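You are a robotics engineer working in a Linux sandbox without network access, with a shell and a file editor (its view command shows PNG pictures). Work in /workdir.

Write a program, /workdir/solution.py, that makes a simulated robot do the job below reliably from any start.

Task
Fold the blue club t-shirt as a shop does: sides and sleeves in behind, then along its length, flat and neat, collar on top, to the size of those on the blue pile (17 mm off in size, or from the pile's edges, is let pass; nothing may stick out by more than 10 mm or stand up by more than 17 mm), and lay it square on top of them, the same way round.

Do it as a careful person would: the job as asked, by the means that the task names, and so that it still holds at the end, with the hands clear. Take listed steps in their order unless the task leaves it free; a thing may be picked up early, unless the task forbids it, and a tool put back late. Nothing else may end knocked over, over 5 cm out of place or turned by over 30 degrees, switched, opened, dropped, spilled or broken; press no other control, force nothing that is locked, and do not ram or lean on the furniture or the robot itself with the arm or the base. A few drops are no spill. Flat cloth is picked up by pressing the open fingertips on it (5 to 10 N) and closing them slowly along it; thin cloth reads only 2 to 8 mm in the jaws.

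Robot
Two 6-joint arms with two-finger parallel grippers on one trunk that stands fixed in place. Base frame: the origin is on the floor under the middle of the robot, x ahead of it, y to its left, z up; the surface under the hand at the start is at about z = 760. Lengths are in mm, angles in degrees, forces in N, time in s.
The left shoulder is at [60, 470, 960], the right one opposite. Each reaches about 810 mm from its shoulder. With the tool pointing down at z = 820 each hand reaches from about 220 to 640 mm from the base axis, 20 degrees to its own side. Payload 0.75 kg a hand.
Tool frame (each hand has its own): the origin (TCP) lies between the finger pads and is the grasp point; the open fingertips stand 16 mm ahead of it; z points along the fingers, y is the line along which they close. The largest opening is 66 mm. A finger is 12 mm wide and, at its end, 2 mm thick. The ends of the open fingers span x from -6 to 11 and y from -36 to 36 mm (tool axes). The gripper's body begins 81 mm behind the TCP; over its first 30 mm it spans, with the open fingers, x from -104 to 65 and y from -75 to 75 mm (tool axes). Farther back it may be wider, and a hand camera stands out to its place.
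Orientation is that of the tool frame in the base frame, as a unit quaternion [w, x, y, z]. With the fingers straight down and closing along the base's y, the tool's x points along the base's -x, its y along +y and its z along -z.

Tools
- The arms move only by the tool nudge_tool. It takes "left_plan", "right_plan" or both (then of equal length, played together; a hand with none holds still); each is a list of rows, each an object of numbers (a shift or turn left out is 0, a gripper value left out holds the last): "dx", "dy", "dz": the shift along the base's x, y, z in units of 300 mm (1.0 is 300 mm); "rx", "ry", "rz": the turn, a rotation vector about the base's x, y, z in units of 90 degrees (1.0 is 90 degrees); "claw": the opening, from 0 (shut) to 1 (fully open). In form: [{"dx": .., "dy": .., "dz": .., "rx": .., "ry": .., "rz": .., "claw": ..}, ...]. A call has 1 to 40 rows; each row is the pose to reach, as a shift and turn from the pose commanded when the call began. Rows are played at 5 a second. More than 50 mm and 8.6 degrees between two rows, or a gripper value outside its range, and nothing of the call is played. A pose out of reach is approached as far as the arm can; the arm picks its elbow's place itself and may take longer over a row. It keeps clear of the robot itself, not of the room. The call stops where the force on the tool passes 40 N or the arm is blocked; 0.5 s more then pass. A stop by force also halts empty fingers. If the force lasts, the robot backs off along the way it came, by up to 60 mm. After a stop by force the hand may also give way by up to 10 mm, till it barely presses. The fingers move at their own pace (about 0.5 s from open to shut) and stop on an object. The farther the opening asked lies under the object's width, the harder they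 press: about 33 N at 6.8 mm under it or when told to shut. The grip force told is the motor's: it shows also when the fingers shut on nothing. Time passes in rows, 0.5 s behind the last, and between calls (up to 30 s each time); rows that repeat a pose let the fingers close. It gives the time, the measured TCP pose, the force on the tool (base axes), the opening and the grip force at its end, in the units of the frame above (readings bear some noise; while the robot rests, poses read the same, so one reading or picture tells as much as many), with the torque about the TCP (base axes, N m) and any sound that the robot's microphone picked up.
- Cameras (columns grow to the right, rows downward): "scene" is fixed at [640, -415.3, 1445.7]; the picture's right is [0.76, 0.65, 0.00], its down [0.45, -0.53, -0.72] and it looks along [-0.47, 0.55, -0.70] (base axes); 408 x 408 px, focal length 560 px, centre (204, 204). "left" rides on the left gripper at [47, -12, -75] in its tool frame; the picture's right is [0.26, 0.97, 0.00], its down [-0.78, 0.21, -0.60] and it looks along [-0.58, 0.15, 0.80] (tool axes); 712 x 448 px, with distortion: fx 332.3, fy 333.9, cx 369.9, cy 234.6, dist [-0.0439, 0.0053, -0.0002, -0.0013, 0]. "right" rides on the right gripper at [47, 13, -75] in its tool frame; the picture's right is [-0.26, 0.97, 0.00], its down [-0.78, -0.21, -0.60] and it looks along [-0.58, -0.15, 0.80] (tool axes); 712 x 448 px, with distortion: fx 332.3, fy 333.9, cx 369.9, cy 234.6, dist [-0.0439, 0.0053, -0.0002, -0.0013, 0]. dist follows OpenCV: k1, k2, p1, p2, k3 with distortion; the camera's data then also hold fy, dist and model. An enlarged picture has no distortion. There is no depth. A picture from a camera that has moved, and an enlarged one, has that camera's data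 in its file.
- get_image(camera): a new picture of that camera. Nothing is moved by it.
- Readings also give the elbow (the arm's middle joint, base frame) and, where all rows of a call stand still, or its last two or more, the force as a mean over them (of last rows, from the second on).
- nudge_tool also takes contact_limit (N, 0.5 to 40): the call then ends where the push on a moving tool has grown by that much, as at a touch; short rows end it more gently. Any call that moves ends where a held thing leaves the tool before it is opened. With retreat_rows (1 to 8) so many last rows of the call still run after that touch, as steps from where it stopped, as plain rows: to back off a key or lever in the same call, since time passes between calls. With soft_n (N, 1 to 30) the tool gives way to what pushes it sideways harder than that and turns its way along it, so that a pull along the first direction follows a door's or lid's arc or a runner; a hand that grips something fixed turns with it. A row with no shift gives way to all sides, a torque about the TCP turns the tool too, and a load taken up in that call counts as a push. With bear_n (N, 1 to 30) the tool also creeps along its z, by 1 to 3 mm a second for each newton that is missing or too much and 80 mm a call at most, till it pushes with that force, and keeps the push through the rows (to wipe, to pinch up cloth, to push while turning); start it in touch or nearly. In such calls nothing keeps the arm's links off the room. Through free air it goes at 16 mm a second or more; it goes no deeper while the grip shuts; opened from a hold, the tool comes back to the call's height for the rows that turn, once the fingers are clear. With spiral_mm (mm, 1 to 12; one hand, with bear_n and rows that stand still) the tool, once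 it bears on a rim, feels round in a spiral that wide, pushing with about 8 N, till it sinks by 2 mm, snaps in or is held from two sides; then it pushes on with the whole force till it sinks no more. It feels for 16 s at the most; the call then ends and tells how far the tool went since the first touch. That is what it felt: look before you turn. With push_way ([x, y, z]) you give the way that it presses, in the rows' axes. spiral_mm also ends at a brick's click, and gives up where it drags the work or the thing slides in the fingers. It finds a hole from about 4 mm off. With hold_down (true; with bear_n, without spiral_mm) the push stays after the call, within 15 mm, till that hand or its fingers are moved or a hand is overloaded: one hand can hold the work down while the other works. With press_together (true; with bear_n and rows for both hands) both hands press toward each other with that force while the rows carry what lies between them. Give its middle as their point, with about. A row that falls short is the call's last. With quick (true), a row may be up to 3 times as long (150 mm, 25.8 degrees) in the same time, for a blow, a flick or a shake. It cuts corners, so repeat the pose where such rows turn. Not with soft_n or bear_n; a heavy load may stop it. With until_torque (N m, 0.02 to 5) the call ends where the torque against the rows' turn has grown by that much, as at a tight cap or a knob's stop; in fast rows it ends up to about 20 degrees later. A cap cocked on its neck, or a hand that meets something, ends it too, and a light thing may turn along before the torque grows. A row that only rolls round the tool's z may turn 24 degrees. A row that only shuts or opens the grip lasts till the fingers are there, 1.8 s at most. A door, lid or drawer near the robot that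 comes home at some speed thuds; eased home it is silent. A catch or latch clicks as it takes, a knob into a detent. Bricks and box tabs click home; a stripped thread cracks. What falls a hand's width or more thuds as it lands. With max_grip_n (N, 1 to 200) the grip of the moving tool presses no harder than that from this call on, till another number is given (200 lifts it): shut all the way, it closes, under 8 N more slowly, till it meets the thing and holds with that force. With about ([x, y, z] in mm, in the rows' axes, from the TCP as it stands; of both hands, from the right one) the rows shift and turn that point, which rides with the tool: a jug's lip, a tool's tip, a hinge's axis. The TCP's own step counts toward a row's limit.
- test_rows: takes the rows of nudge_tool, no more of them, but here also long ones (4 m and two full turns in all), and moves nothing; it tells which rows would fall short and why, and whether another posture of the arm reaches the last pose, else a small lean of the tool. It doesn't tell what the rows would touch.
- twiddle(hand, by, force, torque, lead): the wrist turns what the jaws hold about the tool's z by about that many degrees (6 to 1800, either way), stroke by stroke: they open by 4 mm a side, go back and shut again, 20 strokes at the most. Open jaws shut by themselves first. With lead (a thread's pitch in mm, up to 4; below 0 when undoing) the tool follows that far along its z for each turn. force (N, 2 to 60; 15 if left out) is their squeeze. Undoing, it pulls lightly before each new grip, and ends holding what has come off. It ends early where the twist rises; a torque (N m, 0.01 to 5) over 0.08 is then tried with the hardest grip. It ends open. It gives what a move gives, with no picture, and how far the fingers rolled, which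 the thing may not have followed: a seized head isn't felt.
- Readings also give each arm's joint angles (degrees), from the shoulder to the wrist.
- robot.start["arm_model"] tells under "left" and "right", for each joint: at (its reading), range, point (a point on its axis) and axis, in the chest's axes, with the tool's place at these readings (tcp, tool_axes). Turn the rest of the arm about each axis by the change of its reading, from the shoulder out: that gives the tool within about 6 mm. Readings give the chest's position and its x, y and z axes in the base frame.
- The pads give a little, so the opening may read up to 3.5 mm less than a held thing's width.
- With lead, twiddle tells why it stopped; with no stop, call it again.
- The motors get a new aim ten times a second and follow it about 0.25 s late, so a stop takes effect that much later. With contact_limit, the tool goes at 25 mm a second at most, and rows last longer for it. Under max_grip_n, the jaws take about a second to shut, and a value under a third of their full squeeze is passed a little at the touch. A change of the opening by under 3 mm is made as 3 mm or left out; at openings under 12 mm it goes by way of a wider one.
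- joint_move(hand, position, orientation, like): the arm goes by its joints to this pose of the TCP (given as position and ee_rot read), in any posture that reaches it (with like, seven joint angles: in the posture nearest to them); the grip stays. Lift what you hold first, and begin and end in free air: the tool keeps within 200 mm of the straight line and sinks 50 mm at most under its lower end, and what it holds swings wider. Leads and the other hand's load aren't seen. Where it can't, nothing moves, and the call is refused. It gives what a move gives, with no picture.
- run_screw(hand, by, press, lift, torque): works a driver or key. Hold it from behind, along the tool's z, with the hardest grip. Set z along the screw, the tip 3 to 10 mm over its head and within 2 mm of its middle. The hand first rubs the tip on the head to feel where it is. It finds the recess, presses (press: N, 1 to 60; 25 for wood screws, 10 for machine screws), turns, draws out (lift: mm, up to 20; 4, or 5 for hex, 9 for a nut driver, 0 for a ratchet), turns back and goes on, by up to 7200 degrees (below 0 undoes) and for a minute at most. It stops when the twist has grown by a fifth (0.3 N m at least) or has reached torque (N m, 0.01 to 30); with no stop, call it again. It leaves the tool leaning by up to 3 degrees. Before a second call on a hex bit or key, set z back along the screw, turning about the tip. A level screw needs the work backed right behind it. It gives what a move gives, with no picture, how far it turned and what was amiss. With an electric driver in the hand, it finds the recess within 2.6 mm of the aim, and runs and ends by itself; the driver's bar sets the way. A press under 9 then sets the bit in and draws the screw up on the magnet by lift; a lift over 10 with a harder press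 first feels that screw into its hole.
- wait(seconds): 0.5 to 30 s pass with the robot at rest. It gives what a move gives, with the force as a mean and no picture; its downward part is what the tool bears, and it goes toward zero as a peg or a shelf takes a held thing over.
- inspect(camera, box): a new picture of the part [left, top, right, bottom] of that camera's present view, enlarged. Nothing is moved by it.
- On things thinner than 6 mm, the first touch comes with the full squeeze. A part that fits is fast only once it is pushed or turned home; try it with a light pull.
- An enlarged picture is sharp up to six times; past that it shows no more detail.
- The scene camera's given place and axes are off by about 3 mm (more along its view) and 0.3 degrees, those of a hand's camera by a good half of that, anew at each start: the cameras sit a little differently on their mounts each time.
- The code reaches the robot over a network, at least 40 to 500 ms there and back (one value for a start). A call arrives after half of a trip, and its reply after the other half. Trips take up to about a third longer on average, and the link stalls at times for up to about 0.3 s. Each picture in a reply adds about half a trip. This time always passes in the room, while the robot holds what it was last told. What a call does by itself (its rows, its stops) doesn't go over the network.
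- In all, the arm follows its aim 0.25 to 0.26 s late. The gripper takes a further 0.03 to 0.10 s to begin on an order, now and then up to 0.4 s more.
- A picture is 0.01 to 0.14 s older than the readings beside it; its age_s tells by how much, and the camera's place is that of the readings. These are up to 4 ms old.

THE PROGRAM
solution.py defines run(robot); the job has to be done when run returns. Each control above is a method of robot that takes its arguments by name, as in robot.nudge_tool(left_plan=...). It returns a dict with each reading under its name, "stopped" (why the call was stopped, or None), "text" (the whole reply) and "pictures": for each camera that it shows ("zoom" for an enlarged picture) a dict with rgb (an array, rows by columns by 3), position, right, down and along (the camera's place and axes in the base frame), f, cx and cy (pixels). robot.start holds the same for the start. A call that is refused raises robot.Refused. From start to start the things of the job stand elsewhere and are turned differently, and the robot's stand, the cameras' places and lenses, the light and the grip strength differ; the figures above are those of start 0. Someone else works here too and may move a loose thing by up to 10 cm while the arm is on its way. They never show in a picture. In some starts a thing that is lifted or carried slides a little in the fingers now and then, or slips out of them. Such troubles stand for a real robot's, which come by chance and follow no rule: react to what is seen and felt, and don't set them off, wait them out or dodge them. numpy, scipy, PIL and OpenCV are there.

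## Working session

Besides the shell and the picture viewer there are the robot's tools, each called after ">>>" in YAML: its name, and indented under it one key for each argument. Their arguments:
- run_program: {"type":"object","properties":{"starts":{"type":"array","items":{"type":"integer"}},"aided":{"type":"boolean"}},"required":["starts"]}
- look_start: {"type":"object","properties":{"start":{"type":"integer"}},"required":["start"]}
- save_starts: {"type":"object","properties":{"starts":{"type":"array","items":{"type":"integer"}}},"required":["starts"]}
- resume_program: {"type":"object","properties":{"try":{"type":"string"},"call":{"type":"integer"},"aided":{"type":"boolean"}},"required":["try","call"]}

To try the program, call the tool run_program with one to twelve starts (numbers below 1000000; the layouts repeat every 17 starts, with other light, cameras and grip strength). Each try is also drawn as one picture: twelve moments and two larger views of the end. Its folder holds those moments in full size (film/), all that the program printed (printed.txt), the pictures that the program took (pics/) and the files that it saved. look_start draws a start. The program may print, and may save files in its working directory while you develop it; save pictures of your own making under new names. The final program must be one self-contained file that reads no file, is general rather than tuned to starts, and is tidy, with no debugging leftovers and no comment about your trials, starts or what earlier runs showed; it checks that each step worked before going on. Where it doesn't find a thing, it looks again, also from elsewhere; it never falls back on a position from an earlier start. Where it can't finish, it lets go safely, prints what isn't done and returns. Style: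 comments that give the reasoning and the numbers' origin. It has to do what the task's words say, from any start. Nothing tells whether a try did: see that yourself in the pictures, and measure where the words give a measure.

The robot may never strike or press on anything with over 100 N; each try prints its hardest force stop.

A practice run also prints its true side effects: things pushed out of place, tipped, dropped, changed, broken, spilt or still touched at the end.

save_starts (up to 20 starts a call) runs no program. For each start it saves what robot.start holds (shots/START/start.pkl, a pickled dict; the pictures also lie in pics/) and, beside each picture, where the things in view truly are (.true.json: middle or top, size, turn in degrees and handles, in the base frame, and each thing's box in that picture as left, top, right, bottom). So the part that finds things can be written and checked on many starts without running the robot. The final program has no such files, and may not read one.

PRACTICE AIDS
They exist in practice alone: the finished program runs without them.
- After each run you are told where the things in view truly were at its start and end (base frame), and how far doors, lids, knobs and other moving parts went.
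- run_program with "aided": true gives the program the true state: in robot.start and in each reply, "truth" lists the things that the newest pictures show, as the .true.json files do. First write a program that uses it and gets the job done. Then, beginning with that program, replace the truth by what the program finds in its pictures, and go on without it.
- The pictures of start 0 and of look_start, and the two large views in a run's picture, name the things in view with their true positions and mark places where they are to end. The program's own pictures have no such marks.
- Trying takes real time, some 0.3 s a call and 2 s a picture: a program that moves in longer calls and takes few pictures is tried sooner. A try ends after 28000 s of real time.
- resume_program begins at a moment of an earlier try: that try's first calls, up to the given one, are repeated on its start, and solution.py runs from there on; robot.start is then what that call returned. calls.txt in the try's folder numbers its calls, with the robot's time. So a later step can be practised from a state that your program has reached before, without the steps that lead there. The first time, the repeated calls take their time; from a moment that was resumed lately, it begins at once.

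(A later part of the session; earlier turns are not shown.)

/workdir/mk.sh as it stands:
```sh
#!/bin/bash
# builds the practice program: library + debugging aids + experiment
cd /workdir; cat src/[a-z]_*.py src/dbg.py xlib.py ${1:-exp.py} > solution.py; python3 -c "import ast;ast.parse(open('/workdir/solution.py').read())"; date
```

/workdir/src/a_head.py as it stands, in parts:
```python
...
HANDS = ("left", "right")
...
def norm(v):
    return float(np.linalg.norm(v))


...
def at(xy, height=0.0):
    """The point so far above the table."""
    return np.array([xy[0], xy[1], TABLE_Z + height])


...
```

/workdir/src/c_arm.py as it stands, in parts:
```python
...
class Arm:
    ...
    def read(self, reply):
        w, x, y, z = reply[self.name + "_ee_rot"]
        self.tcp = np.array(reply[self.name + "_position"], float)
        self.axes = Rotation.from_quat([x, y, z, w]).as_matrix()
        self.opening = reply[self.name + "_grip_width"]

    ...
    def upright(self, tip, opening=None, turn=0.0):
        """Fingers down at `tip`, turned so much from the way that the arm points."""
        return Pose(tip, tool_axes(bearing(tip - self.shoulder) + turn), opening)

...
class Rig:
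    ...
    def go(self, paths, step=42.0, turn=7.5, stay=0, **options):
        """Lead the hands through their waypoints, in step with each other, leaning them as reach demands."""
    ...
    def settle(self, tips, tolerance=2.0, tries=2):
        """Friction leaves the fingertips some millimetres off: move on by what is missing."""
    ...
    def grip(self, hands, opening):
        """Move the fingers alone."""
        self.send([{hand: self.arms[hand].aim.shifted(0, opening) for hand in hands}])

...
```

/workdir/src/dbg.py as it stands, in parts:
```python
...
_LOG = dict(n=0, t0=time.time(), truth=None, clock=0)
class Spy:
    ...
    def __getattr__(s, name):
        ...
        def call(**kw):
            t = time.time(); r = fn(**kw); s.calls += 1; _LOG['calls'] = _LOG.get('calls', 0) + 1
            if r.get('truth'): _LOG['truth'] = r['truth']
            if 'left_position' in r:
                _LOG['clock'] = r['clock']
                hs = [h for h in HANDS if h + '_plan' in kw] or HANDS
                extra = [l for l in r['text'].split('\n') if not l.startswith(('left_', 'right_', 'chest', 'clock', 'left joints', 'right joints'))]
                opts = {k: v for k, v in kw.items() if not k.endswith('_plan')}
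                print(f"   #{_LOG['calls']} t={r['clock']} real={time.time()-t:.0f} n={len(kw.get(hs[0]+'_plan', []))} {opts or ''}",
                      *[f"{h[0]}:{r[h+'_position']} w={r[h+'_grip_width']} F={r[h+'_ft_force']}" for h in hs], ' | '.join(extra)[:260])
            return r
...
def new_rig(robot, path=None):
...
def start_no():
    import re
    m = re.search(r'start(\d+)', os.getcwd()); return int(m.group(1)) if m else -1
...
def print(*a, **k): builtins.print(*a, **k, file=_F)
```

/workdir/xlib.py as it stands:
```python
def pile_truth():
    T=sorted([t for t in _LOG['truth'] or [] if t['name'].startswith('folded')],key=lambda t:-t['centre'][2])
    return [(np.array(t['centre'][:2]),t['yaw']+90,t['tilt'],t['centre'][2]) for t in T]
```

>>> run_program:
  starts: [0,1,2,3,4,5,6,7,8,9,10,11]
  aided: true

```text
start 0: the program crashed; ended at 8 s after 6 calls; force stops 0; side effects: none; picture: runs/020_start0/film.png
truly, at the start (base frame, mm): blue club t-shirt middle [469.0, 9.0, 782.0], its own corners (two of the hem, then the upper outer ends) [[516.0, 38.0, 763.0], [466.0, 3.0, 762.0], [429.0, 66.0, 761.0], [527.0, -99.0, 762.0]], the middle of its top edge [428.0, -32.0, 762.0], 22% lying open; folded club t-shirt middle [572.0, 216.0, 791.0], turned -89.0 degrees; folded club t-shirt middle [582.0, 219.0, 770.0], turned -92.0 degrees
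truly, at the end (base frame, mm): blue club t-shirt middle [469.0, 9.0, 782.0], its own corners (two of the hem, then the upper outer ends) [[516.0, 38.0, 763.0], [466.0, 3.0, 762.0], [429.0, 66.0, 761.0], [527.0, -99.0, 762.0]], the middle of its top edge [428.0, -32.0, 762.0], 22% lying open
Traceback (most recent call last):
  File "solution.py", line 689, in run
    c,a,_,_=pile_truth()[0]; pv=[]
            ~~~~~~~~~~~~^^^
IndexError: list index out of range

start 1: the program ran to its end; ended at 38 s after 20 calls; force stops 0; side effects: none; picture: runs/020_start1/film.png
truly, at the start (base frame, mm): blue club t-shirt middle [395.0, 77.0, 782.0], its own corners (two of the hem, then the upper outer ends) [[450.0, 80.0, 763.0], [389.0, 73.0, 762.0], [389.0, 147.0, 761.0], [392.0, -46.0, 761.0]], the middle of its top edge [340.0, 62.0, 762.0], 22% lying open; folded club t-shirt middle [445.0, 362.0, 791.0], turned -61.0 degrees; folded club t-shirt middle [451.0, 366.0, 770.0], turned -64.0 degrees
truly, at the end (base frame, mm): blue club t-shirt middle [395.0, 77.0, 782.0], its own corners (two of the hem, then the upper outer ends) [[450.0, 80.0, 763.0], [389.0, 73.0, 762.0], [389.0, 147.0, 761.0], [392.0, -46.0, 761.0]], the middle of its top edge [340.0, 62.0, 762.0], 22% lying open; folded club t-shirt middle [445.0, 362.0, 791.0], turned -61.0 degrees; folded club t-shirt middle [451.0, 366.0, 770.0], turned -64.0 degrees; string hook middle [753.0, 553.0, 765.0], turned 96.0 degrees; stringing awl middle [746.0, 617.0, 766.0], turned 70.0 degrees

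start 2: the program crashed; ended at 8 s after 6 calls; force stops 0; side effects: none; picture: runs/020_start2/film.png
truly, at the start (base frame, mm): blue club t-shirt middle [405.0, 153.0, 782.0], its own corners (two of the hem, then the upper outer ends) [[442.0, 194.0, 763.0], [404.0, 146.0, 762.0], [351.0, 196.0, 761.0], [492.0, 65.0, 762.0]], the middle of its top edge [377.0, 102.0, 762.0], 22% lying open; folded club t-shirt middle [506.0, 416.0, 791.0], turned -65.0 degrees; folded club t-shirt middle [513.0, 422.0, 770.0], turned -68.0 degrees; stringing awl middle [746.0, 617.0, 766.0], turned 70.0 degrees; string hook middle [753.0, 553.0, 765.0], turned 96.0 degrees
truly, at the end (base frame, mm): blue club t-shirt middle [405.0, 153.0, 782.0], its own corners (two of the hem, then the upper outer ends) [[442.0, 194.0, 763.0], [404.0, 146.0, 762.0], [351.0, 196.0, 761.0], [492.0, 65.0, 762.0]], the middle of its top edge [377.0, 102.0, 762.0], 22% lying open
Traceback (most recent call last):
  File "solution.py", line 689, in run
    c,a,_,_=pile_truth()[0]; pv=[]
            ~~~~~~~~~~~~^^^
IndexError: list index out of range

start 3: the program ran to its end; ended at 33 s after 20 calls; force stops 0; side effects: none; picture: runs/020_start3/film.png
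truly, at the start (base frame, mm): blue club t-shirt middle [435.0, 150.0, 782.0], its own corners (two of the hem, then the upper outer ends) [[485.0, 175.0, 763.0], [431.0, 145.0, 762.0], [401.0, 211.0, 761.0], [481.0, 36.0, 762.0]], the middle of its top edge [390.0, 114.0, 762.0], 22% lying open; folded club t-shirt middle [452.0, 416.0, 791.0], turned -92.0 degrees; folded club t-shirt middle [462.0, 417.0, 770.0], turned -94.0 degrees
truly, at the end (base frame, mm): blue club t-shirt middle [435.0, 150.0, 782.0], its own corners (two of the hem, then the upper outer ends) [[485.0, 175.0, 763.0], [431.0, 145.0, 762.0], [401.0, 211.0, 761.0], [481.0, 36.0, 762.0]], the middle of its top edge [390.0, 114.0, 762.0], 22% lying open; folded club t-shirt middle [452.0, 416.0, 791.0], turned -92.0 degrees; folded club t-shirt middle [462.0, 417.0, 770.0], turned -94.0 degrees; string hook middle [803.0, 603.0, 765.0], turned 96.0 degrees; stringing awl middle [796.0, 667.0, 766.0], turned 70.0 degrees

start 4: the program crashed; ended at 8 s after 6 calls; force stops 0; side effects: none; picture: runs/020_start4/film.png
truly, at the start (base frame, mm): blue club t-shirt middle [406.0, 44.0, 782.0], its own corners (two of the hem, then the upper outer ends) [[444.0, 84.0, 763.0], [404.0, 37.0, 762.0], [353.0, 90.0, 761.0], [488.0, -47.0, 762.0]], the middle of its top edge [376.0, -5.0, 762.0], 22% lying open; folded club t-shirt middle [464.0, 293.0, 791.0], turned -117.0 degrees; folded club t-shirt middle [473.0, 297.0, 770.0], turned -120.0 degrees
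truly, at the end (base frame, mm): blue club t-shirt middle [406.0, 44.0, 782.0], its own corners (two of the hem, then the upper outer ends) [[444.0, 84.0, 763.0], [404.0, 37.0, 762.0], [353.0, 90.0, 761.0], [488.0, -47.0, 762.0]], the middle of its top edge [376.0, -5.0, 762.0], 22% lying open
Traceback (most recent call last):
  File "solution.py", line 689, in run
    c,a,_,_=pile_truth()[0]; pv=[]
            ~~~~~~~~~~~~^^^
IndexError: list index out of range

start 5: the program crashed; ended at 7 s after 6 calls; force stops 0; side effects: none; picture: runs/020_start5/film.png
truly, at the start (base frame, mm): blue club t-shirt middle [409.0, 146.0, 782.0], its own corners (two of the hem, then the upper outer ends) [[457.0, 174.0, 763.0], [406.0, 140.0, 762.0], [371.0, 204.0, 761.0], [464.0, 36.0, 762.0]], the middle of its top edge [367.0, 107.0, 762.0], 22% lying open; folded club t-shirt middle [492.0, 453.0, 791.0], turned -86.0 degrees; folded club t-shirt middle [504.0, 459.0, 770.0], turned -89.0 degrees
truly, at the end (base frame, mm): blue club t-shirt middle [409.0, 146.0, 782.0], its own corners (two of the hem, then the upper outer ends) [[457.0, 174.0, 763.0], [406.0, 140.0, 762.0], [371.0, 204.0, 761.0], [464.0, 36.0, 762.0]], the middle of its top edge [367.0, 107.0, 762.0], 22% lying open
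Traceback (most recent call last):
  File "solution.py", line 689, in run
    c,a,_,_=pile_truth()[0]; pv=[]
            ~~~~~~~~~~~~^^^
IndexError: list index out of range

start 6: the program ran to its end; ended at 40 s after 20 calls; force stops 0; side effects: none; picture: runs/020_start6/film.png
truly, at the start (base frame, mm): blue club t-shirt middle [382.0, -31.0, 782.0], its own corners (two of the hem, then the upper outer ends) [[434.0, -14.0, 763.0], [377.0, -36.0, 762.0], [358.0, 35.0, 761.0], [410.0, -150.0, 762.0]], the middle of its top edge [332.0, -59.0, 762.0], 22% lying open; folded club t-shirt middle [427.0, 360.0, 791.0], turned -92.0 degrees; folded club t-shirt middle [437.0, 360.0, 770.0], turned -95.0 degrees
truly, at the end (base frame, mm): blue club t-shirt middle [382.0, -31.0, 782.0], its own corners (two of the hem, then the upper outer ends) [[434.0, -14.0, 763.0], [377.0, -36.0, 762.0], [358.0, 35.0, 761.0], [410.0, -150.0, 762.0]], the middle of its top edge [332.0, -59.0, 762.0], 22% lying open; folded club t-shirt middle [427.0, 360.0, 791.0], turned -92.0 degrees; folded club t-shirt middle [437.0, 360.0, 770.0], turned -95.0 degrees; stringing awl middle [746.0, 517.0, 766.0], turned 70.0 degrees; string hook middle [753.0, 453.0, 765.0], turned 96.0 degrees; towel-grip racket middle [574.0, 727.0, 773.0], turned 62.0 degrees

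start 7: the program crashed; ended at 9 s after 6 calls; force stops 0; side effects: none; picture: runs/020_start7/film.png
truly, at the start (base frame, mm): blue club t-shirt middle [445.0, -115.0, 782.0], its own corners (two of the hem, then the upper outer ends) [[493.0, -87.0, 763.0], [442.0, -121.0, 762.0], [407.0, -57.0, 761.0], [501.0, -225.0, 762.0]], the middle of its top edge [403.0, -154.0, 762.0], 22% lying open; folded club t-shirt middle [476.0, 192.0, 791.0], turned -103.0 degrees; folded club t-shirt middle [485.0, 191.0, 770.0], turned -106.0 degrees
truly, at the end (base frame, mm): blue club t-shirt middle [445.0, -115.0, 782.0], its own corners (two of the hem, then the upper outer ends) [[493.0, -87.0, 763.0], [442.0, -121.0, 762.0], [407.0, -57.0, 761.0], [501.0, -225.0, 762.0]], the middle of its top edge [403.0, -154.0, 762.0], 22% lying open
Traceback (most recent call last):
  File "solution.py", line 689, in run
    c,a,_,_=pile_truth()[0]; pv=[]
            ~~~~~~~~~~~~^^^
IndexError: list index out of range

start 8: the program crashed; ended at 10 s after 6 calls; force stops 0; side effects: none; picture: runs/020_start8/film.png
truly, at the start (base frame, mm): blue club t-shirt middle [418.0, -125.0, 782.0], its own corners (two of the hem, then the upper outer ends) [[468.0, -101.0, 763.0], [414.0, -131.0, 762.0], [385.0, -63.0, 761.0], [464.0, -239.0, 762.0]], the middle of its top edge [373.0, -161.0, 762.0], 22% lying open; folded club t-shirt middle [517.0, 263.0, 791.0], turned -73.0 degrees; folded club t-shirt middle [527.0, 274.0, 770.0], turned -76.0 degrees
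truly, at the end (base frame, mm): blue club t-shirt middle [418.0, -125.0, 782.0], its own corners (two of the hem, then the upper outer ends) [[468.0, -101.0, 763.0], [414.0, -131.0, 762.0], [385.0, -63.0, 761.0], [464.0, -239.0, 762.0]], the middle of its top edge [373.0, -161.0, 762.0], 22% lying open
Traceback (most recent call last):
  File "solution.py", line 689, in run
    c,a,_,_=pile_truth()[0]; pv=[]
            ~~~~~~~~~~~~^^^
IndexError: list index out of range

start 9: the program ran to its end; ended at 38 s after 20 calls; force stops 0; side effects: none; picture: runs/020_start9/film.png
truly, at the start (base frame, mm): blue club t-shirt middle [441.0, -71.0, 782.0], its own corners (two of the hem, then the upper outer ends) [[494.0, -59.0, 763.0], [435.0, -76.0, 762.0], [422.0, -4.0, 761.0], [459.0, -193.0, 762.0]], the middle of its top edge [388.0, -96.0, 762.0], 22% lying open; folded club t-shirt middle [474.0, 309.0, 791.0], turned -114.0 degrees; folded club t-shirt middle [483.0, 314.0, 770.0], turned -116.0 degrees
truly, at the end (base frame, mm): blue club t-shirt middle [441.0, -71.0, 782.0], its own corners (two of the hem, then the upper outer ends) [[494.0, -59.0, 763.0], [435.0, -76.0, 762.0], [422.0, -4.0, 761.0], [459.0, -193.0, 762.0]], the middle of its top edge [388.0, -96.0, 762.0], 22% lying open; folded club t-shirt middle [474.0, 309.0, 791.0], turned -114.0 degrees; folded club t-shirt middle [483.0, 314.0, 770.0], turned -116.0 degrees; stringing awl middle [796.0, 467.0, 766.0], turned 70.0 degrees; string hook middle [803.0, 403.0, 765.0], turned 96.0 degrees; towel-grip racket middle [624.0, 677.0, 773.0], turned 62.0 degrees; pliers handle middle [844.0, 644.0, 765.0], turned to -0.0 degrees (shut 0.0, open 32.0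); clipper lever middle [908.0, 572.0, 773.0], turned to -0.0 degrees (shut 0.0, open 16.0); nail clipper middle [909.0, 570.0, 765.0], turned 107.0 degrees
truly, parts that move: pliers handle turns from 0 (shut) to 32 (open) degrees: -0 at the start, -0 to -0 on the way, -0 at the end; clipper lever turns from 0 (shut) to 16 (open) degrees: -0 at the start, -0 to -0 on the way, -0 at the end

start 10: the program crashed; ended at 8 s after 6 calls; force stops 0; side effects: none; picture: runs/020_start10/film.png
truly, at the start (base frame, mm): blue club t-shirt middle [447.0, 16.0, 782.0], its own corners (two of the hem, then the upper outer ends) [[502.0, 19.0, 763.0], [441.0, 12.0, 762.0], [440.0, 86.0, 761.0], [446.0, -107.0, 761.0]], the middle of its top edge [392.0, 1.0, 762.0], 22% lying open; folded club t-shirt middle [503.0, 250.0, 791.0], turned -95.0 degrees; folded club t-shirt middle [513.0, 248.0, 770.0], turned -98.0 degrees
truly, at the end (base frame, mm): blue club t-shirt middle [447.0, 16.0, 782.0], its own corners (two of the hem, then the upper outer ends) [[502.0, 19.0, 763.0], [441.0, 12.0, 762.0], [440.0, 86.0, 761.0], [446.0, -107.0, 761.0]], the middle of its top edge [392.0, 1.0, 762.0], 22% lying open
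Traceback (most recent call last):
  File "solution.py", line 689, in run
    c,a,_,_=pile_truth()[0]; pv=[]
            ~~~~~~~~~~~~^^^
IndexError: list index out of range

start 11: the program crashed; ended at 11 s after 6 calls; force stops 0; side effects: none; picture: runs/020_start11/film.png
truly, at the start (base frame, mm): blue club t-shirt middle [362.0, -17.0, 782.0], its own corners (two of the hem, then the upper outer ends) [[413.0, 4.0, 763.0], [357.0, -22.0, 762.0], [332.0, 47.0, 761.0], [400.0, -134.0, 762.0]], the middle of its top edge [314.0, -50.0, 762.0], 22% lying open; folded club t-shirt middle [484.0, 356.0, 791.0], turned -76.0 degrees; folded club t-shirt middle [494.0, 369.0, 770.0], turned -78.0 degrees
truly, at the end (base frame, mm): blue club t-shirt middle [362.0, -17.0, 782.0], its own corners (two of the hem, then the upper outer ends) [[413.0, 4.0, 763.0], [357.0, -22.0, 762.0], [332.0, 47.0, 761.0], [400.0, -134.0, 762.0]], the middle of its top edge [314.0, -50.0, 762.0], 22% lying open
Traceback (most recent call last):
  File "solution.py", line 689, in run
    c,a,_,_=pile_truth()[0]; pv=[]
            ~~~~~~~~~~~~^^^
IndexError: list index out of range
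```

```bash
cd /workdir && python3 - <<'E'
s=open('src/dbg.py').read()
s=s.replace("if r.get('truth'): _LOG['truth'] = r['truth']","if r.get('truth'): _LOG['truth'] = r['truth'] + [t for t in _LOG['truth'] or [] if t['name'] not in [u['name'] for u in r['truth']]]")
open('src/dbg.py','w').write(s)
E
./mk.sh; grep -v '^   #' runs/020_start1/log.txt | sed 's/array//g' | cut -c1-220;  grep -v '^   #' runs/020_start9/log.txt | sed 's/array//g' | cut -c1-220
```

```text
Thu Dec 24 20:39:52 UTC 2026
err {'left': ([ 3.1, -4. , -4.7]), 'right': ([ 0.8,  1.5, 10.4])} {'left': ([-2.5,  3. ,  3.7,  0.1, -0.8, -0.3]), 'right': ([-0.8, -1.1, -7.9, -0.1, -1.3,  0.6])}
err {'left': ([-2.6,  1.5,  5. ]), 'right': ([ 2.9, -0.7, -3. ])} {'left': ([-1.3,  2.4,  1.5,  0.3, -0.5, -0.1]), 'right': ([-2. , -0.7, -6.7, -0.4, -1. ,  0.2])}
map 9.712017627 [np.True_, np.True_, np.True_, np.True_, np.True_, np.True_, np.True_]
err {'left': ([0.2, 3.1, 0. ])} {'left': ([-1.4,  1.4,  1.5,  0.2, -0.4,  0. ])}
True
err {'left': ([-1.8,  0.9, -6.7])} {'left': ([-1.1,  1.1,  3.1,  0.4, -0.9, -0.1])}
True
err {'left': ([-6.3,  2.4, -3.6]), 'right': ([-0.9, -2.4, -6.7])} {'left': ([ 0.4,  0.5,  4. ,  0.4, -1. ,  0.1]), 'right': ([-1.7,  0.1, -4.7, -0.5, -1.2,  0.2])}
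   settled {'left': ([-5. ,  1.6, -4.7]), 'right': ([ 3.5, -0.8,  2.3])}
err {'left': ([ 1.2, -0.1, -3.5]), 'right': ([-5.4,  0.2,  3.1])} {'left': ([ 0.1,  0.5,  4.9,  0.4, -1. ,  0.1]), 'right': ([-0.4,  0.1, -5.4, -0.7, -1.1,  0. ])}
   settled {'left': ([-2.5,  1.4, -2.5]), 'right': ([-1.5, -2.6,  1.8])}
err {'left': ([-3.5,  2.6,  3.4]), 'right': ([-4.1, -2.1, -4.2])} {'left': ([ 1. , -0.1,  4.1,  0.3, -1. , -0. ]), 'right': ([ 0.6,  0.7, -4.4, -0.8, -1.1,  0.1])}
   settled {'left': ([0.8, 0.6, 3.3]), 'right': ([ 0.5,  0.3, -0.7])}
err {'left': ([ 1. , -1. ,  0.2]), 'right': ([-1. , -3.1, -2.8])} {'left': ([ 0.8,  0.1,  4. ,  0.4, -0.8, -0. ]), 'right': ([ 0.8,  1.5, -3.7, -0.8, -1.2,  0.1])}
   settled {'left': ([-3. ,  1.5,  0. ]), 'right': ([ 0.5, -0.9,  1.3])}
err {'left': ([ 1.8,  3.2, -1.9]), 'right': ([-0.7,  3.2, -1.6])} {'left': ([ 0.4, -0.7,  4.5,  0.4, -0.8,  0. ]), 'right': ([ 1. ,  0.7, -3.3, -0.8, -1.2,  0. ])}
   settled {'left': ([-1.6,  1.5, -7.3]), 'right': ([1.9, 1.7, 3.3])}
err {'left': ([ 5. , -3.4,  1. ]), 'right': ([0.7, 1.7, 3.8])} {'left': ([-4.2,  2.5, -0.6,  0.2, -1.2, -0.2]), 'right': ([-0.8, -1.2, -2.9, -0.3, -1.1,  0.9])}
err {'left': ([-2.7,  0.8,  4.5]), 'right': ([ 2.7, -0.2, -3.8])} {'left': ([-2.9,  2.1, -2.6,  0.5, -0.8,  0. ]), 'right': ([-2. , -1.2, -1.3, -0.4, -0.9,  0.4])}
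map 9.521418598 [np.True_, np.True_, np.True_, np.True_, np.True_, np.True_, np.True_]
err {'left': ([-0.2, -0.2, -0.6])} {'left': ([-2.8,  2.2, -2.4,  0.5, -0.6,  0. ])}
True
err {'left': ([ 0.2, -1.7, -2.6])} {'left': ([-2.9,  2.5, -1.8,  0.7, -0.9, -0.1])}
True
err {'left': ([-3.2,  1.3, -4. ]), 'right': ([-1.5, -3.4, -4.7])} {'left': ([-2.2,  2.2, -0.8,  0.7, -0.9, -0. ]), 'right': ([-1.5, -0.1,  0.1, -0.5, -1. ,  0.4])}
   settled {'left': ([ 1.8, -1.7, -3.8]), 'right': ([ 1.8, -3. ,  0.5])}
err {'left': ([-6.9,  4.9, -7.2]), 'right': ([-6.1, -3.4, -0.2])} {'left': ([-0.5,  1. ,  1. ,  0.7, -1.1, -0.2]), 'right': ([-0. ,  0.7,  0.2, -0.5, -1.1,  0.2])}
   settled {'left': ([-2.5,  3.3, -2.1]), 'right': ([-5.9, -1.5, -1.7])}
err {'left': ([-1.2,  0.2,  4.6]), 'right': ([-2.2,  2.4, -7.9])} {'left': ([-0.1,  1. , -0.1,  0.8, -0.9, -0.1]), 'right': ([ 0.6,  0.1,  2.1, -0.5, -1. ,  0. ])}
   settled {'left': ([-2.2, -0.1,  0.8]), 'right': ([1.2, 0.4, 1.9])}
err {'left': ([-2.5, -1.3,  1.7]), 'right': ([ 2.4, -2.5, -1. ])} {'left': ([ 0.5,  1.3, -0.6,  0.8, -0.9,  0. ]), 'right': ([ 0. ,  0.8,  2.4, -0.6, -0.9,  0.1])}
   settled {'left': ([2.3, 0.8, 0.1]), 'right': ([-2.4, -1.8, -3. ])}
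err {'left': ([-0.3,  1.6, -4.8]), 'right': ([-4.5,  0.5,  0.8])} {'left': ([ 0.6,  0.9,  0.6,  0.9, -0.8,  0. ]), 'right': ([ 1.1,  0.7,  2.2, -0.7, -1.1,  0.1])}
   settled {'left': ([ 2.6, -0.3,  2.2]), 'right': ([-1.2, -0. ,  0.4])}
```

>>> run_program:
  starts: [0,7,12,13,14,15,16]
  aided: true

```text
start 0: the program ran to its end; ended at 43 s after 20 calls; force stops 0; side effects: none; picture: runs/021_start0/film.png
truly, at the start (base frame, mm): blue club t-shirt middle [469.0, 9.0, 782.0], its own corners (two of the hem, then the upper outer ends) [[516.0, 38.0, 763.0], [466.0, 3.0, 762.0], [429.0, 66.0, 761.0], [527.0, -99.0, 762.0]], the middle of its top edge [428.0, -32.0, 762.0], 22% lying open; folded club t-shirt middle [572.0, 216.0, 791.0], turned -89.0 degrees; folded club t-shirt middle [582.0, 219.0, 770.0], turned -92.0 degrees
truly, at the end (base frame, mm): blue club t-shirt middle [469.0, 9.0, 782.0], its own corners (two of the hem, then the upper outer ends) [[516.0, 38.0, 763.0], [466.0, 3.0, 762.0], [429.0, 66.0, 761.0], [527.0, -99.0, 762.0]], the middle of its top edge [428.0, -32.0, 762.0], 22% lying open; folded club t-shirt middle [572.0, 216.0, 791.0], turned -89.0 degrees; folded club t-shirt middle [582.0, 219.0, 770.0], turned -92.0 degrees; string hook middle [803.0, 403.0, 765.0], turned 96.0 degrees

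start 7: the program ran to its end; ended at 41 s after 20 calls; force stops 0; side effects: none; picture: runs/021_start7/film.png
truly, at the start (base frame, mm): blue club t-shirt middle [445.0, -115.0, 782.0], its own corners (two of the hem, then the upper outer ends) [[493.0, -87.0, 763.0], [442.0, -121.0, 762.0], [407.0, -57.0, 761.0], [501.0, -225.0, 762.0]], the middle of its top edge [403.0, -154.0, 762.0], 22% lying open; folded club t-shirt middle [476.0, 192.0, 791.0], turned -103.0 degrees; folded club t-shirt middle [485.0, 191.0, 770.0], turned -106.0 degrees
truly, at the end (base frame, mm): blue club t-shirt middle [445.0, -115.0, 782.0], its own corners (two of the hem, then the upper outer ends) [[493.0, -87.0, 763.0], [442.0, -121.0, 762.0], [407.0, -57.0, 761.0], [501.0, -225.0, 762.0]], the middle of its top edge [403.0, -154.0, 762.0], 22% lying open; folded club t-shirt middle [476.0, 192.0, 791.0], turned -103.0 degrees; folded club t-shirt middle [485.0, 191.0, 770.0], turned -106.0 degrees; stringing awl middle [746.0, 417.0, 766.0], turned 70.0 degrees
truly, parts that move: clipper lever turns from 0 (shut) to 16 (open) degrees: -0 at the start, -0 to -0 on the way, -0 at the end

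start 12: the program ran to its end; ended at 45 s after 20 calls; force stops 0; side effects: none; picture: runs/021_start12/film.png
truly, at the start (base frame, mm): blue club t-shirt middle [456.0, -50.0, 782.0], its own corners (two of the hem, then the upper outer ends) [[507.0, -28.0, 763.0], [451.0, -55.0, 762.0], [425.0, 13.0, 761.0], [495.0, -166.0, 762.0]], the middle of its top edge [409.0, -83.0, 762.0], 22% lying open; folded club t-shirt middle [488.0, 257.0, 791.0], turned -72.0 degrees; folded club t-shirt middle [497.0, 267.0, 770.0], turned -74.0 degrees
truly, at the end (base frame, mm): blue club t-shirt middle [456.0, -50.0, 782.0], its own corners (two of the hem, then the upper outer ends) [[507.0, -28.0, 763.0], [451.0, -55.0, 762.0], [425.0, 13.0, 761.0], [495.0, -166.0, 762.0]], the middle of its top edge [409.0, -83.0, 762.0], 22% lying open; folded club t-shirt middle [488.0, 257.0, 791.0], turned -72.0 degrees; folded club t-shirt middle [497.0, 267.0, 770.0], turned -74.0 degrees

start 13: the program ran to its end; ended at 40 s after 20 calls; force stops 0; side effects: none; picture: runs/021_start13/film.png
truly, at the start (base frame, mm): blue club t-shirt middle [498.0, 87.0, 782.0], its own corners (two of the hem, then the upper outer ends) [[543.0, 119.0, 763.0], [495.0, 80.0, 762.0], [455.0, 141.0, 761.0], [563.0, -18.0, 762.0]], the middle of its top edge [460.0, 44.0, 762.0], 22% lying open; folded club t-shirt middle [594.0, 359.0, 791.0], turned -64.0 degrees; folded club t-shirt middle [601.0, 364.0, 770.0], turned -67.0 degrees
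truly, at the end (base frame, mm): blue club t-shirt middle [498.0, 87.0, 782.0], its own corners (two of the hem, then the upper outer ends) [[543.0, 119.0, 763.0], [495.0, 80.0, 762.0], [455.0, 141.0, 761.0], [563.0, -18.0, 762.0]], the middle of its top edge [460.0, 44.0, 762.0], 22% lying open; folded club t-shirt middle [594.0, 359.0, 791.0], turned -64.0 degrees; folded club t-shirt middle [601.0, 364.0, 770.0], turned -67.0 degrees; stringing awl middle [846.0, 617.0, 766.0], turned 70.0 degrees; string hook middle [853.0, 553.0, 765.0], turned 96.0 degrees; towel-grip racket middle [674.0, 827.0, 773.0], turned 62.0 degrees

start 14: the program ran to its end; ended at 38 s after 20 calls; force stops 0; side effects: none; picture: runs/021_start14/film.png
truly, at the start (base frame, mm): blue club t-shirt middle [490.0, -12.0, 782.0], its own corners (two of the hem, then the upper outer ends) [[539.0, 14.0, 763.0], [486.0, -18.0, 762.0], [454.0, 48.0, 761.0], [539.0, -125.0, 762.0]], the middle of its top edge [446.0, -49.0, 762.0], 22% lying open; folded club t-shirt middle [577.0, 222.0, 791.0], turned -107.0 degrees; folded club t-shirt middle [587.0, 223.0, 770.0], turned -109.0 degrees
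truly, at the end (base frame, mm): blue club t-shirt middle [490.0, -12.0, 782.0], its own corners (two of the hem, then the upper outer ends) [[539.0, 14.0, 763.0], [486.0, -18.0, 762.0], [454.0, 48.0, 761.0], [539.0, -125.0, 762.0]], the middle of its top edge [446.0, -49.0, 762.0], 22% lying open; folded club t-shirt middle [577.0, 222.0, 791.0], turned -107.0 degrees; folded club t-shirt middle [587.0, 223.0, 770.0], turned -109.0 degrees; string hook middle [803.0, 403.0, 765.0], turned 96.0 degrees

start 15: the program ran to its end; ended at 40 s after 20 calls; force stops 0; side effects: none; picture: runs/021_start15/film.png
truly, at the start (base frame, mm): blue club t-shirt middle [538.0, -133.0, 782.0], its own corners (two of the hem, then the upper outer ends) [[593.0, -128.0, 763.0], [532.0, -137.0, 762.0], [529.0, -63.0, 761.0], [539.0, -256.0, 762.0]], the middle of its top edge [483.0, -150.0, 762.0], 22% lying open; folded club t-shirt middle [566.0, 253.0, 791.0], turned -95.0 degrees; folded club t-shirt middle [576.0, 251.0, 770.0], turned -98.0 degrees
truly, at the end (base frame, mm): blue club t-shirt middle [538.0, -133.0, 782.0], its own corners (two of the hem, then the upper outer ends) [[593.0, -128.0, 763.0], [532.0, -137.0, 762.0], [529.0, -63.0, 761.0], [539.0, -256.0, 762.0]], the middle of its top edge [483.0, -150.0, 762.0], 22% lying open; folded club t-shirt middle [566.0, 253.0, 791.0], turned -95.0 degrees; folded club t-shirt middle [576.0, 251.0, 770.0], turned -98.0 degrees; towel-grip racket middle [674.0, 627.0, 773.0], turned 62.0 degrees; stringing awl middle [846.0, 417.0, 766.0], turned 70.0 degrees; string hook middle [853.0, 353.0, 765.0], turned 96.0 degrees

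start 16: the program ran to its end; ended at 48 s after 20 calls; force stops 0; side effects: none; picture: runs/021_start16/film.png
truly, at the start (base frame, mm): blue club t-shirt middle [414.0, 24.0, 782.0], its own corners (two of the hem, then the upper outer ends) [[463.0, 50.0, 763.0], [410.0, 18.0, 762.0], [378.0, 84.0, 761.0], [464.0, -88.0, 762.0]], the middle of its top edge [370.0, -13.0, 762.0], 22% lying open; folded club t-shirt middle [532.0, 238.0, 791.0], turned -116.0 degrees; folded club t-shirt middle [541.0, 242.0, 770.0], turned -119.0 degrees
truly, at the end (base frame, mm): blue club t-shirt middle [414.0, 24.0, 782.0], its own corners (two of the hem, then the upper outer ends) [[463.0, 50.0, 763.0], [410.0, 18.0, 762.0], [378.0, 84.0, 761.0], [464.0, -88.0, 762.0]], the middle of its top edge [370.0, -13.0, 762.0], 22% lying open; folded club t-shirt middle [532.0, 238.0, 791.0], turned -116.0 degrees; folded club t-shirt middle [541.0, 242.0, 770.0], turned -119.0 degrees
truly, parts that move: pliers handle turns from 0 (shut) to 32 (open) degrees: -0 at the start, -0 to -0 on the way, -0 at the end; clipper lever turns from 0 (shut) to 16 (open) degrees: -0 at the start, -0 to -0 on the way, -0 at the end
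```

```bash
cd /workdir && python3 - <<'E'
import re,glob,numpy as np
np.set_printoptions(precision=1,suppress=True)
E=[];S=[]
for f in glob.glob('runs/02[01]_*/log.txt'):
    L=[l for l in open(f) if l.startswith(('err','   settled'))]
    for a,b in zip(L,L[1:]):
        if b.startswith('   settled'):
            g=lambda l:[np.array([float(x) for x in m.split(',')]) for m in re.findall(r'array\(\[([^\]]*)\]',l)[:2]]
            E+=[g(a)];S+=[g(b)]
E=np.array(E);S=np.array(S)
print(E.mean(0),E.std(0),S.mean(0),S.std(0),sep='\n')
print(np.percentile(np.linalg.norm(E,axis=2),[50,90,100]),np.percentile(np.linalg.norm(S,axis=2),[50,90,100]))
E
cat > exp.py <<'E'
def run(robot):
    rig=new_rig(robot); out=[]; rng=np.random.default_rng(start_no())
    send=rig.send
    def spy(rows,**k):
        before={h:(a.tcp,a.axes) for h,a in rig.arms.items()}
        r=send(rows,**k); out.append(dict(before=before,rows=[{h:(p.tip,p.axes) for h,p in row.items()} for row in rows],after={h:(a.tcp,a.axes) for h,a in rig.arms.items()},q={h:r[h+'_joint angles'] for h in HANDS},F={h:r[h+'_ft_force'] for h in HANDS})); return r
    rig.send=spy
    for k in range(24):
        T={h:at((rng.uniform(330,600),s*rng.uniform(120,380)),rng.uniform(110,230)) for h,s in zip(HANDS,(1,-1))}
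        rig.go({h:rig.arms[h].upright(T[h],66) for h in HANDS},step=[42,20,10][k%3])
        if k%2: rig.grip(HANDS,66)
        for j in range(3):
            if k%4>1: T={h:T[h]+[0,0,-15] for h in HANDS}
            rig.settle(T,0.0,1)
    pickle.dump(out,open('lag.pkl','wb'))
E
./mk.sh
```

```text
[[-2.2  1.2 -1.2]
 [-2.4 -1.2 -3.4]]
[[2.4 2.3 3.6]
 [3.1 2.1 3.5]]
[[-0.8  0.5 -0.3]
 [-0.4 -0.5 -0.5]]
[[2.1 1.4 3.3]
 [2.5 1.5 2.9]]
[ 5.5  8.7 11.8] [3.6 6.7 7.8]
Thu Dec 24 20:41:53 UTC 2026
```

>>> run_program:
  starts: [3,9]
  aided: true

```text
start 3: the program ran to its end; ended at 152 s after 108 calls; force stops 0; side effects: none; picture: runs/022_start3/film.png
truly, at the start (base frame, mm): blue club t-shirt middle [435.0, 150.0, 782.0], its own corners (two of the hem, then the upper outer ends) [[485.0, 175.0, 763.0], [431.0, 145.0, 762.0], [401.0, 211.0, 761.0], [481.0, 36.0, 762.0]], the middle of its top edge [390.0, 114.0, 762.0], 22% lying open; folded club t-shirt middle [452.0, 416.0, 791.0], turned -92.0 degrees; folded club t-shirt middle [462.0, 417.0, 770.0], turned -94.0 degrees
truly, at the end (base frame, mm): blue club t-shirt middle [435.0, 150.0, 782.0], its own corners (two of the hem, then the upper outer ends) [[485.0, 175.0, 763.0], [431.0, 145.0, 762.0], [401.0, 211.0, 761.0], [481.0, 36.0, 762.0]], the middle of its top edge [390.0, 114.0, 762.0], 22% lying open; folded club t-shirt middle [452.0, 416.0, 791.0], turned -92.0 degrees; folded club t-shirt middle [462.0, 417.0, 770.0], turned -94.0 degrees

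start 9: the program ran to its end; ended at 169 s after 108 calls; force stops 0; side effects: none; picture: runs/022_start9/film.png
truly, at the start (base frame, mm): blue club t-shirt middle [441.0, -71.0, 782.0], its own corners (two of the hem, then the upper outer ends) [[494.0, -59.0, 763.0], [435.0, -76.0, 762.0], [422.0, -4.0, 761.0], [459.0, -193.0, 762.0]], the middle of its top edge [388.0, -96.0, 762.0], 22% lying open; folded club t-shirt middle [474.0, 309.0, 791.0], turned -114.0 degrees; folded club t-shirt middle [483.0, 314.0, 770.0], turned -116.0 degrees
truly, at the end (base frame, mm): blue club t-shirt middle [441.0, -71.0, 782.0], its own corners (two of the hem, then the upper outer ends) [[494.0, -59.0, 763.0], [435.0, -76.0, 762.0], [422.0, -4.0, 761.0], [459.0, -193.0, 762.0]], the middle of its top edge [388.0, -96.0, 762.0], 22% lying open; folded club t-shirt middle [474.0, 309.0, 791.0], turned -114.0 degrees; folded club t-shirt middle [483.0, 314.0, 770.0], turned -116.0 degrees
truly, parts that move: pliers handle turns from 0 (shut) to 32 (open) degrees: -0 at the start, -0 to -0 on the way, -0 at the end
```

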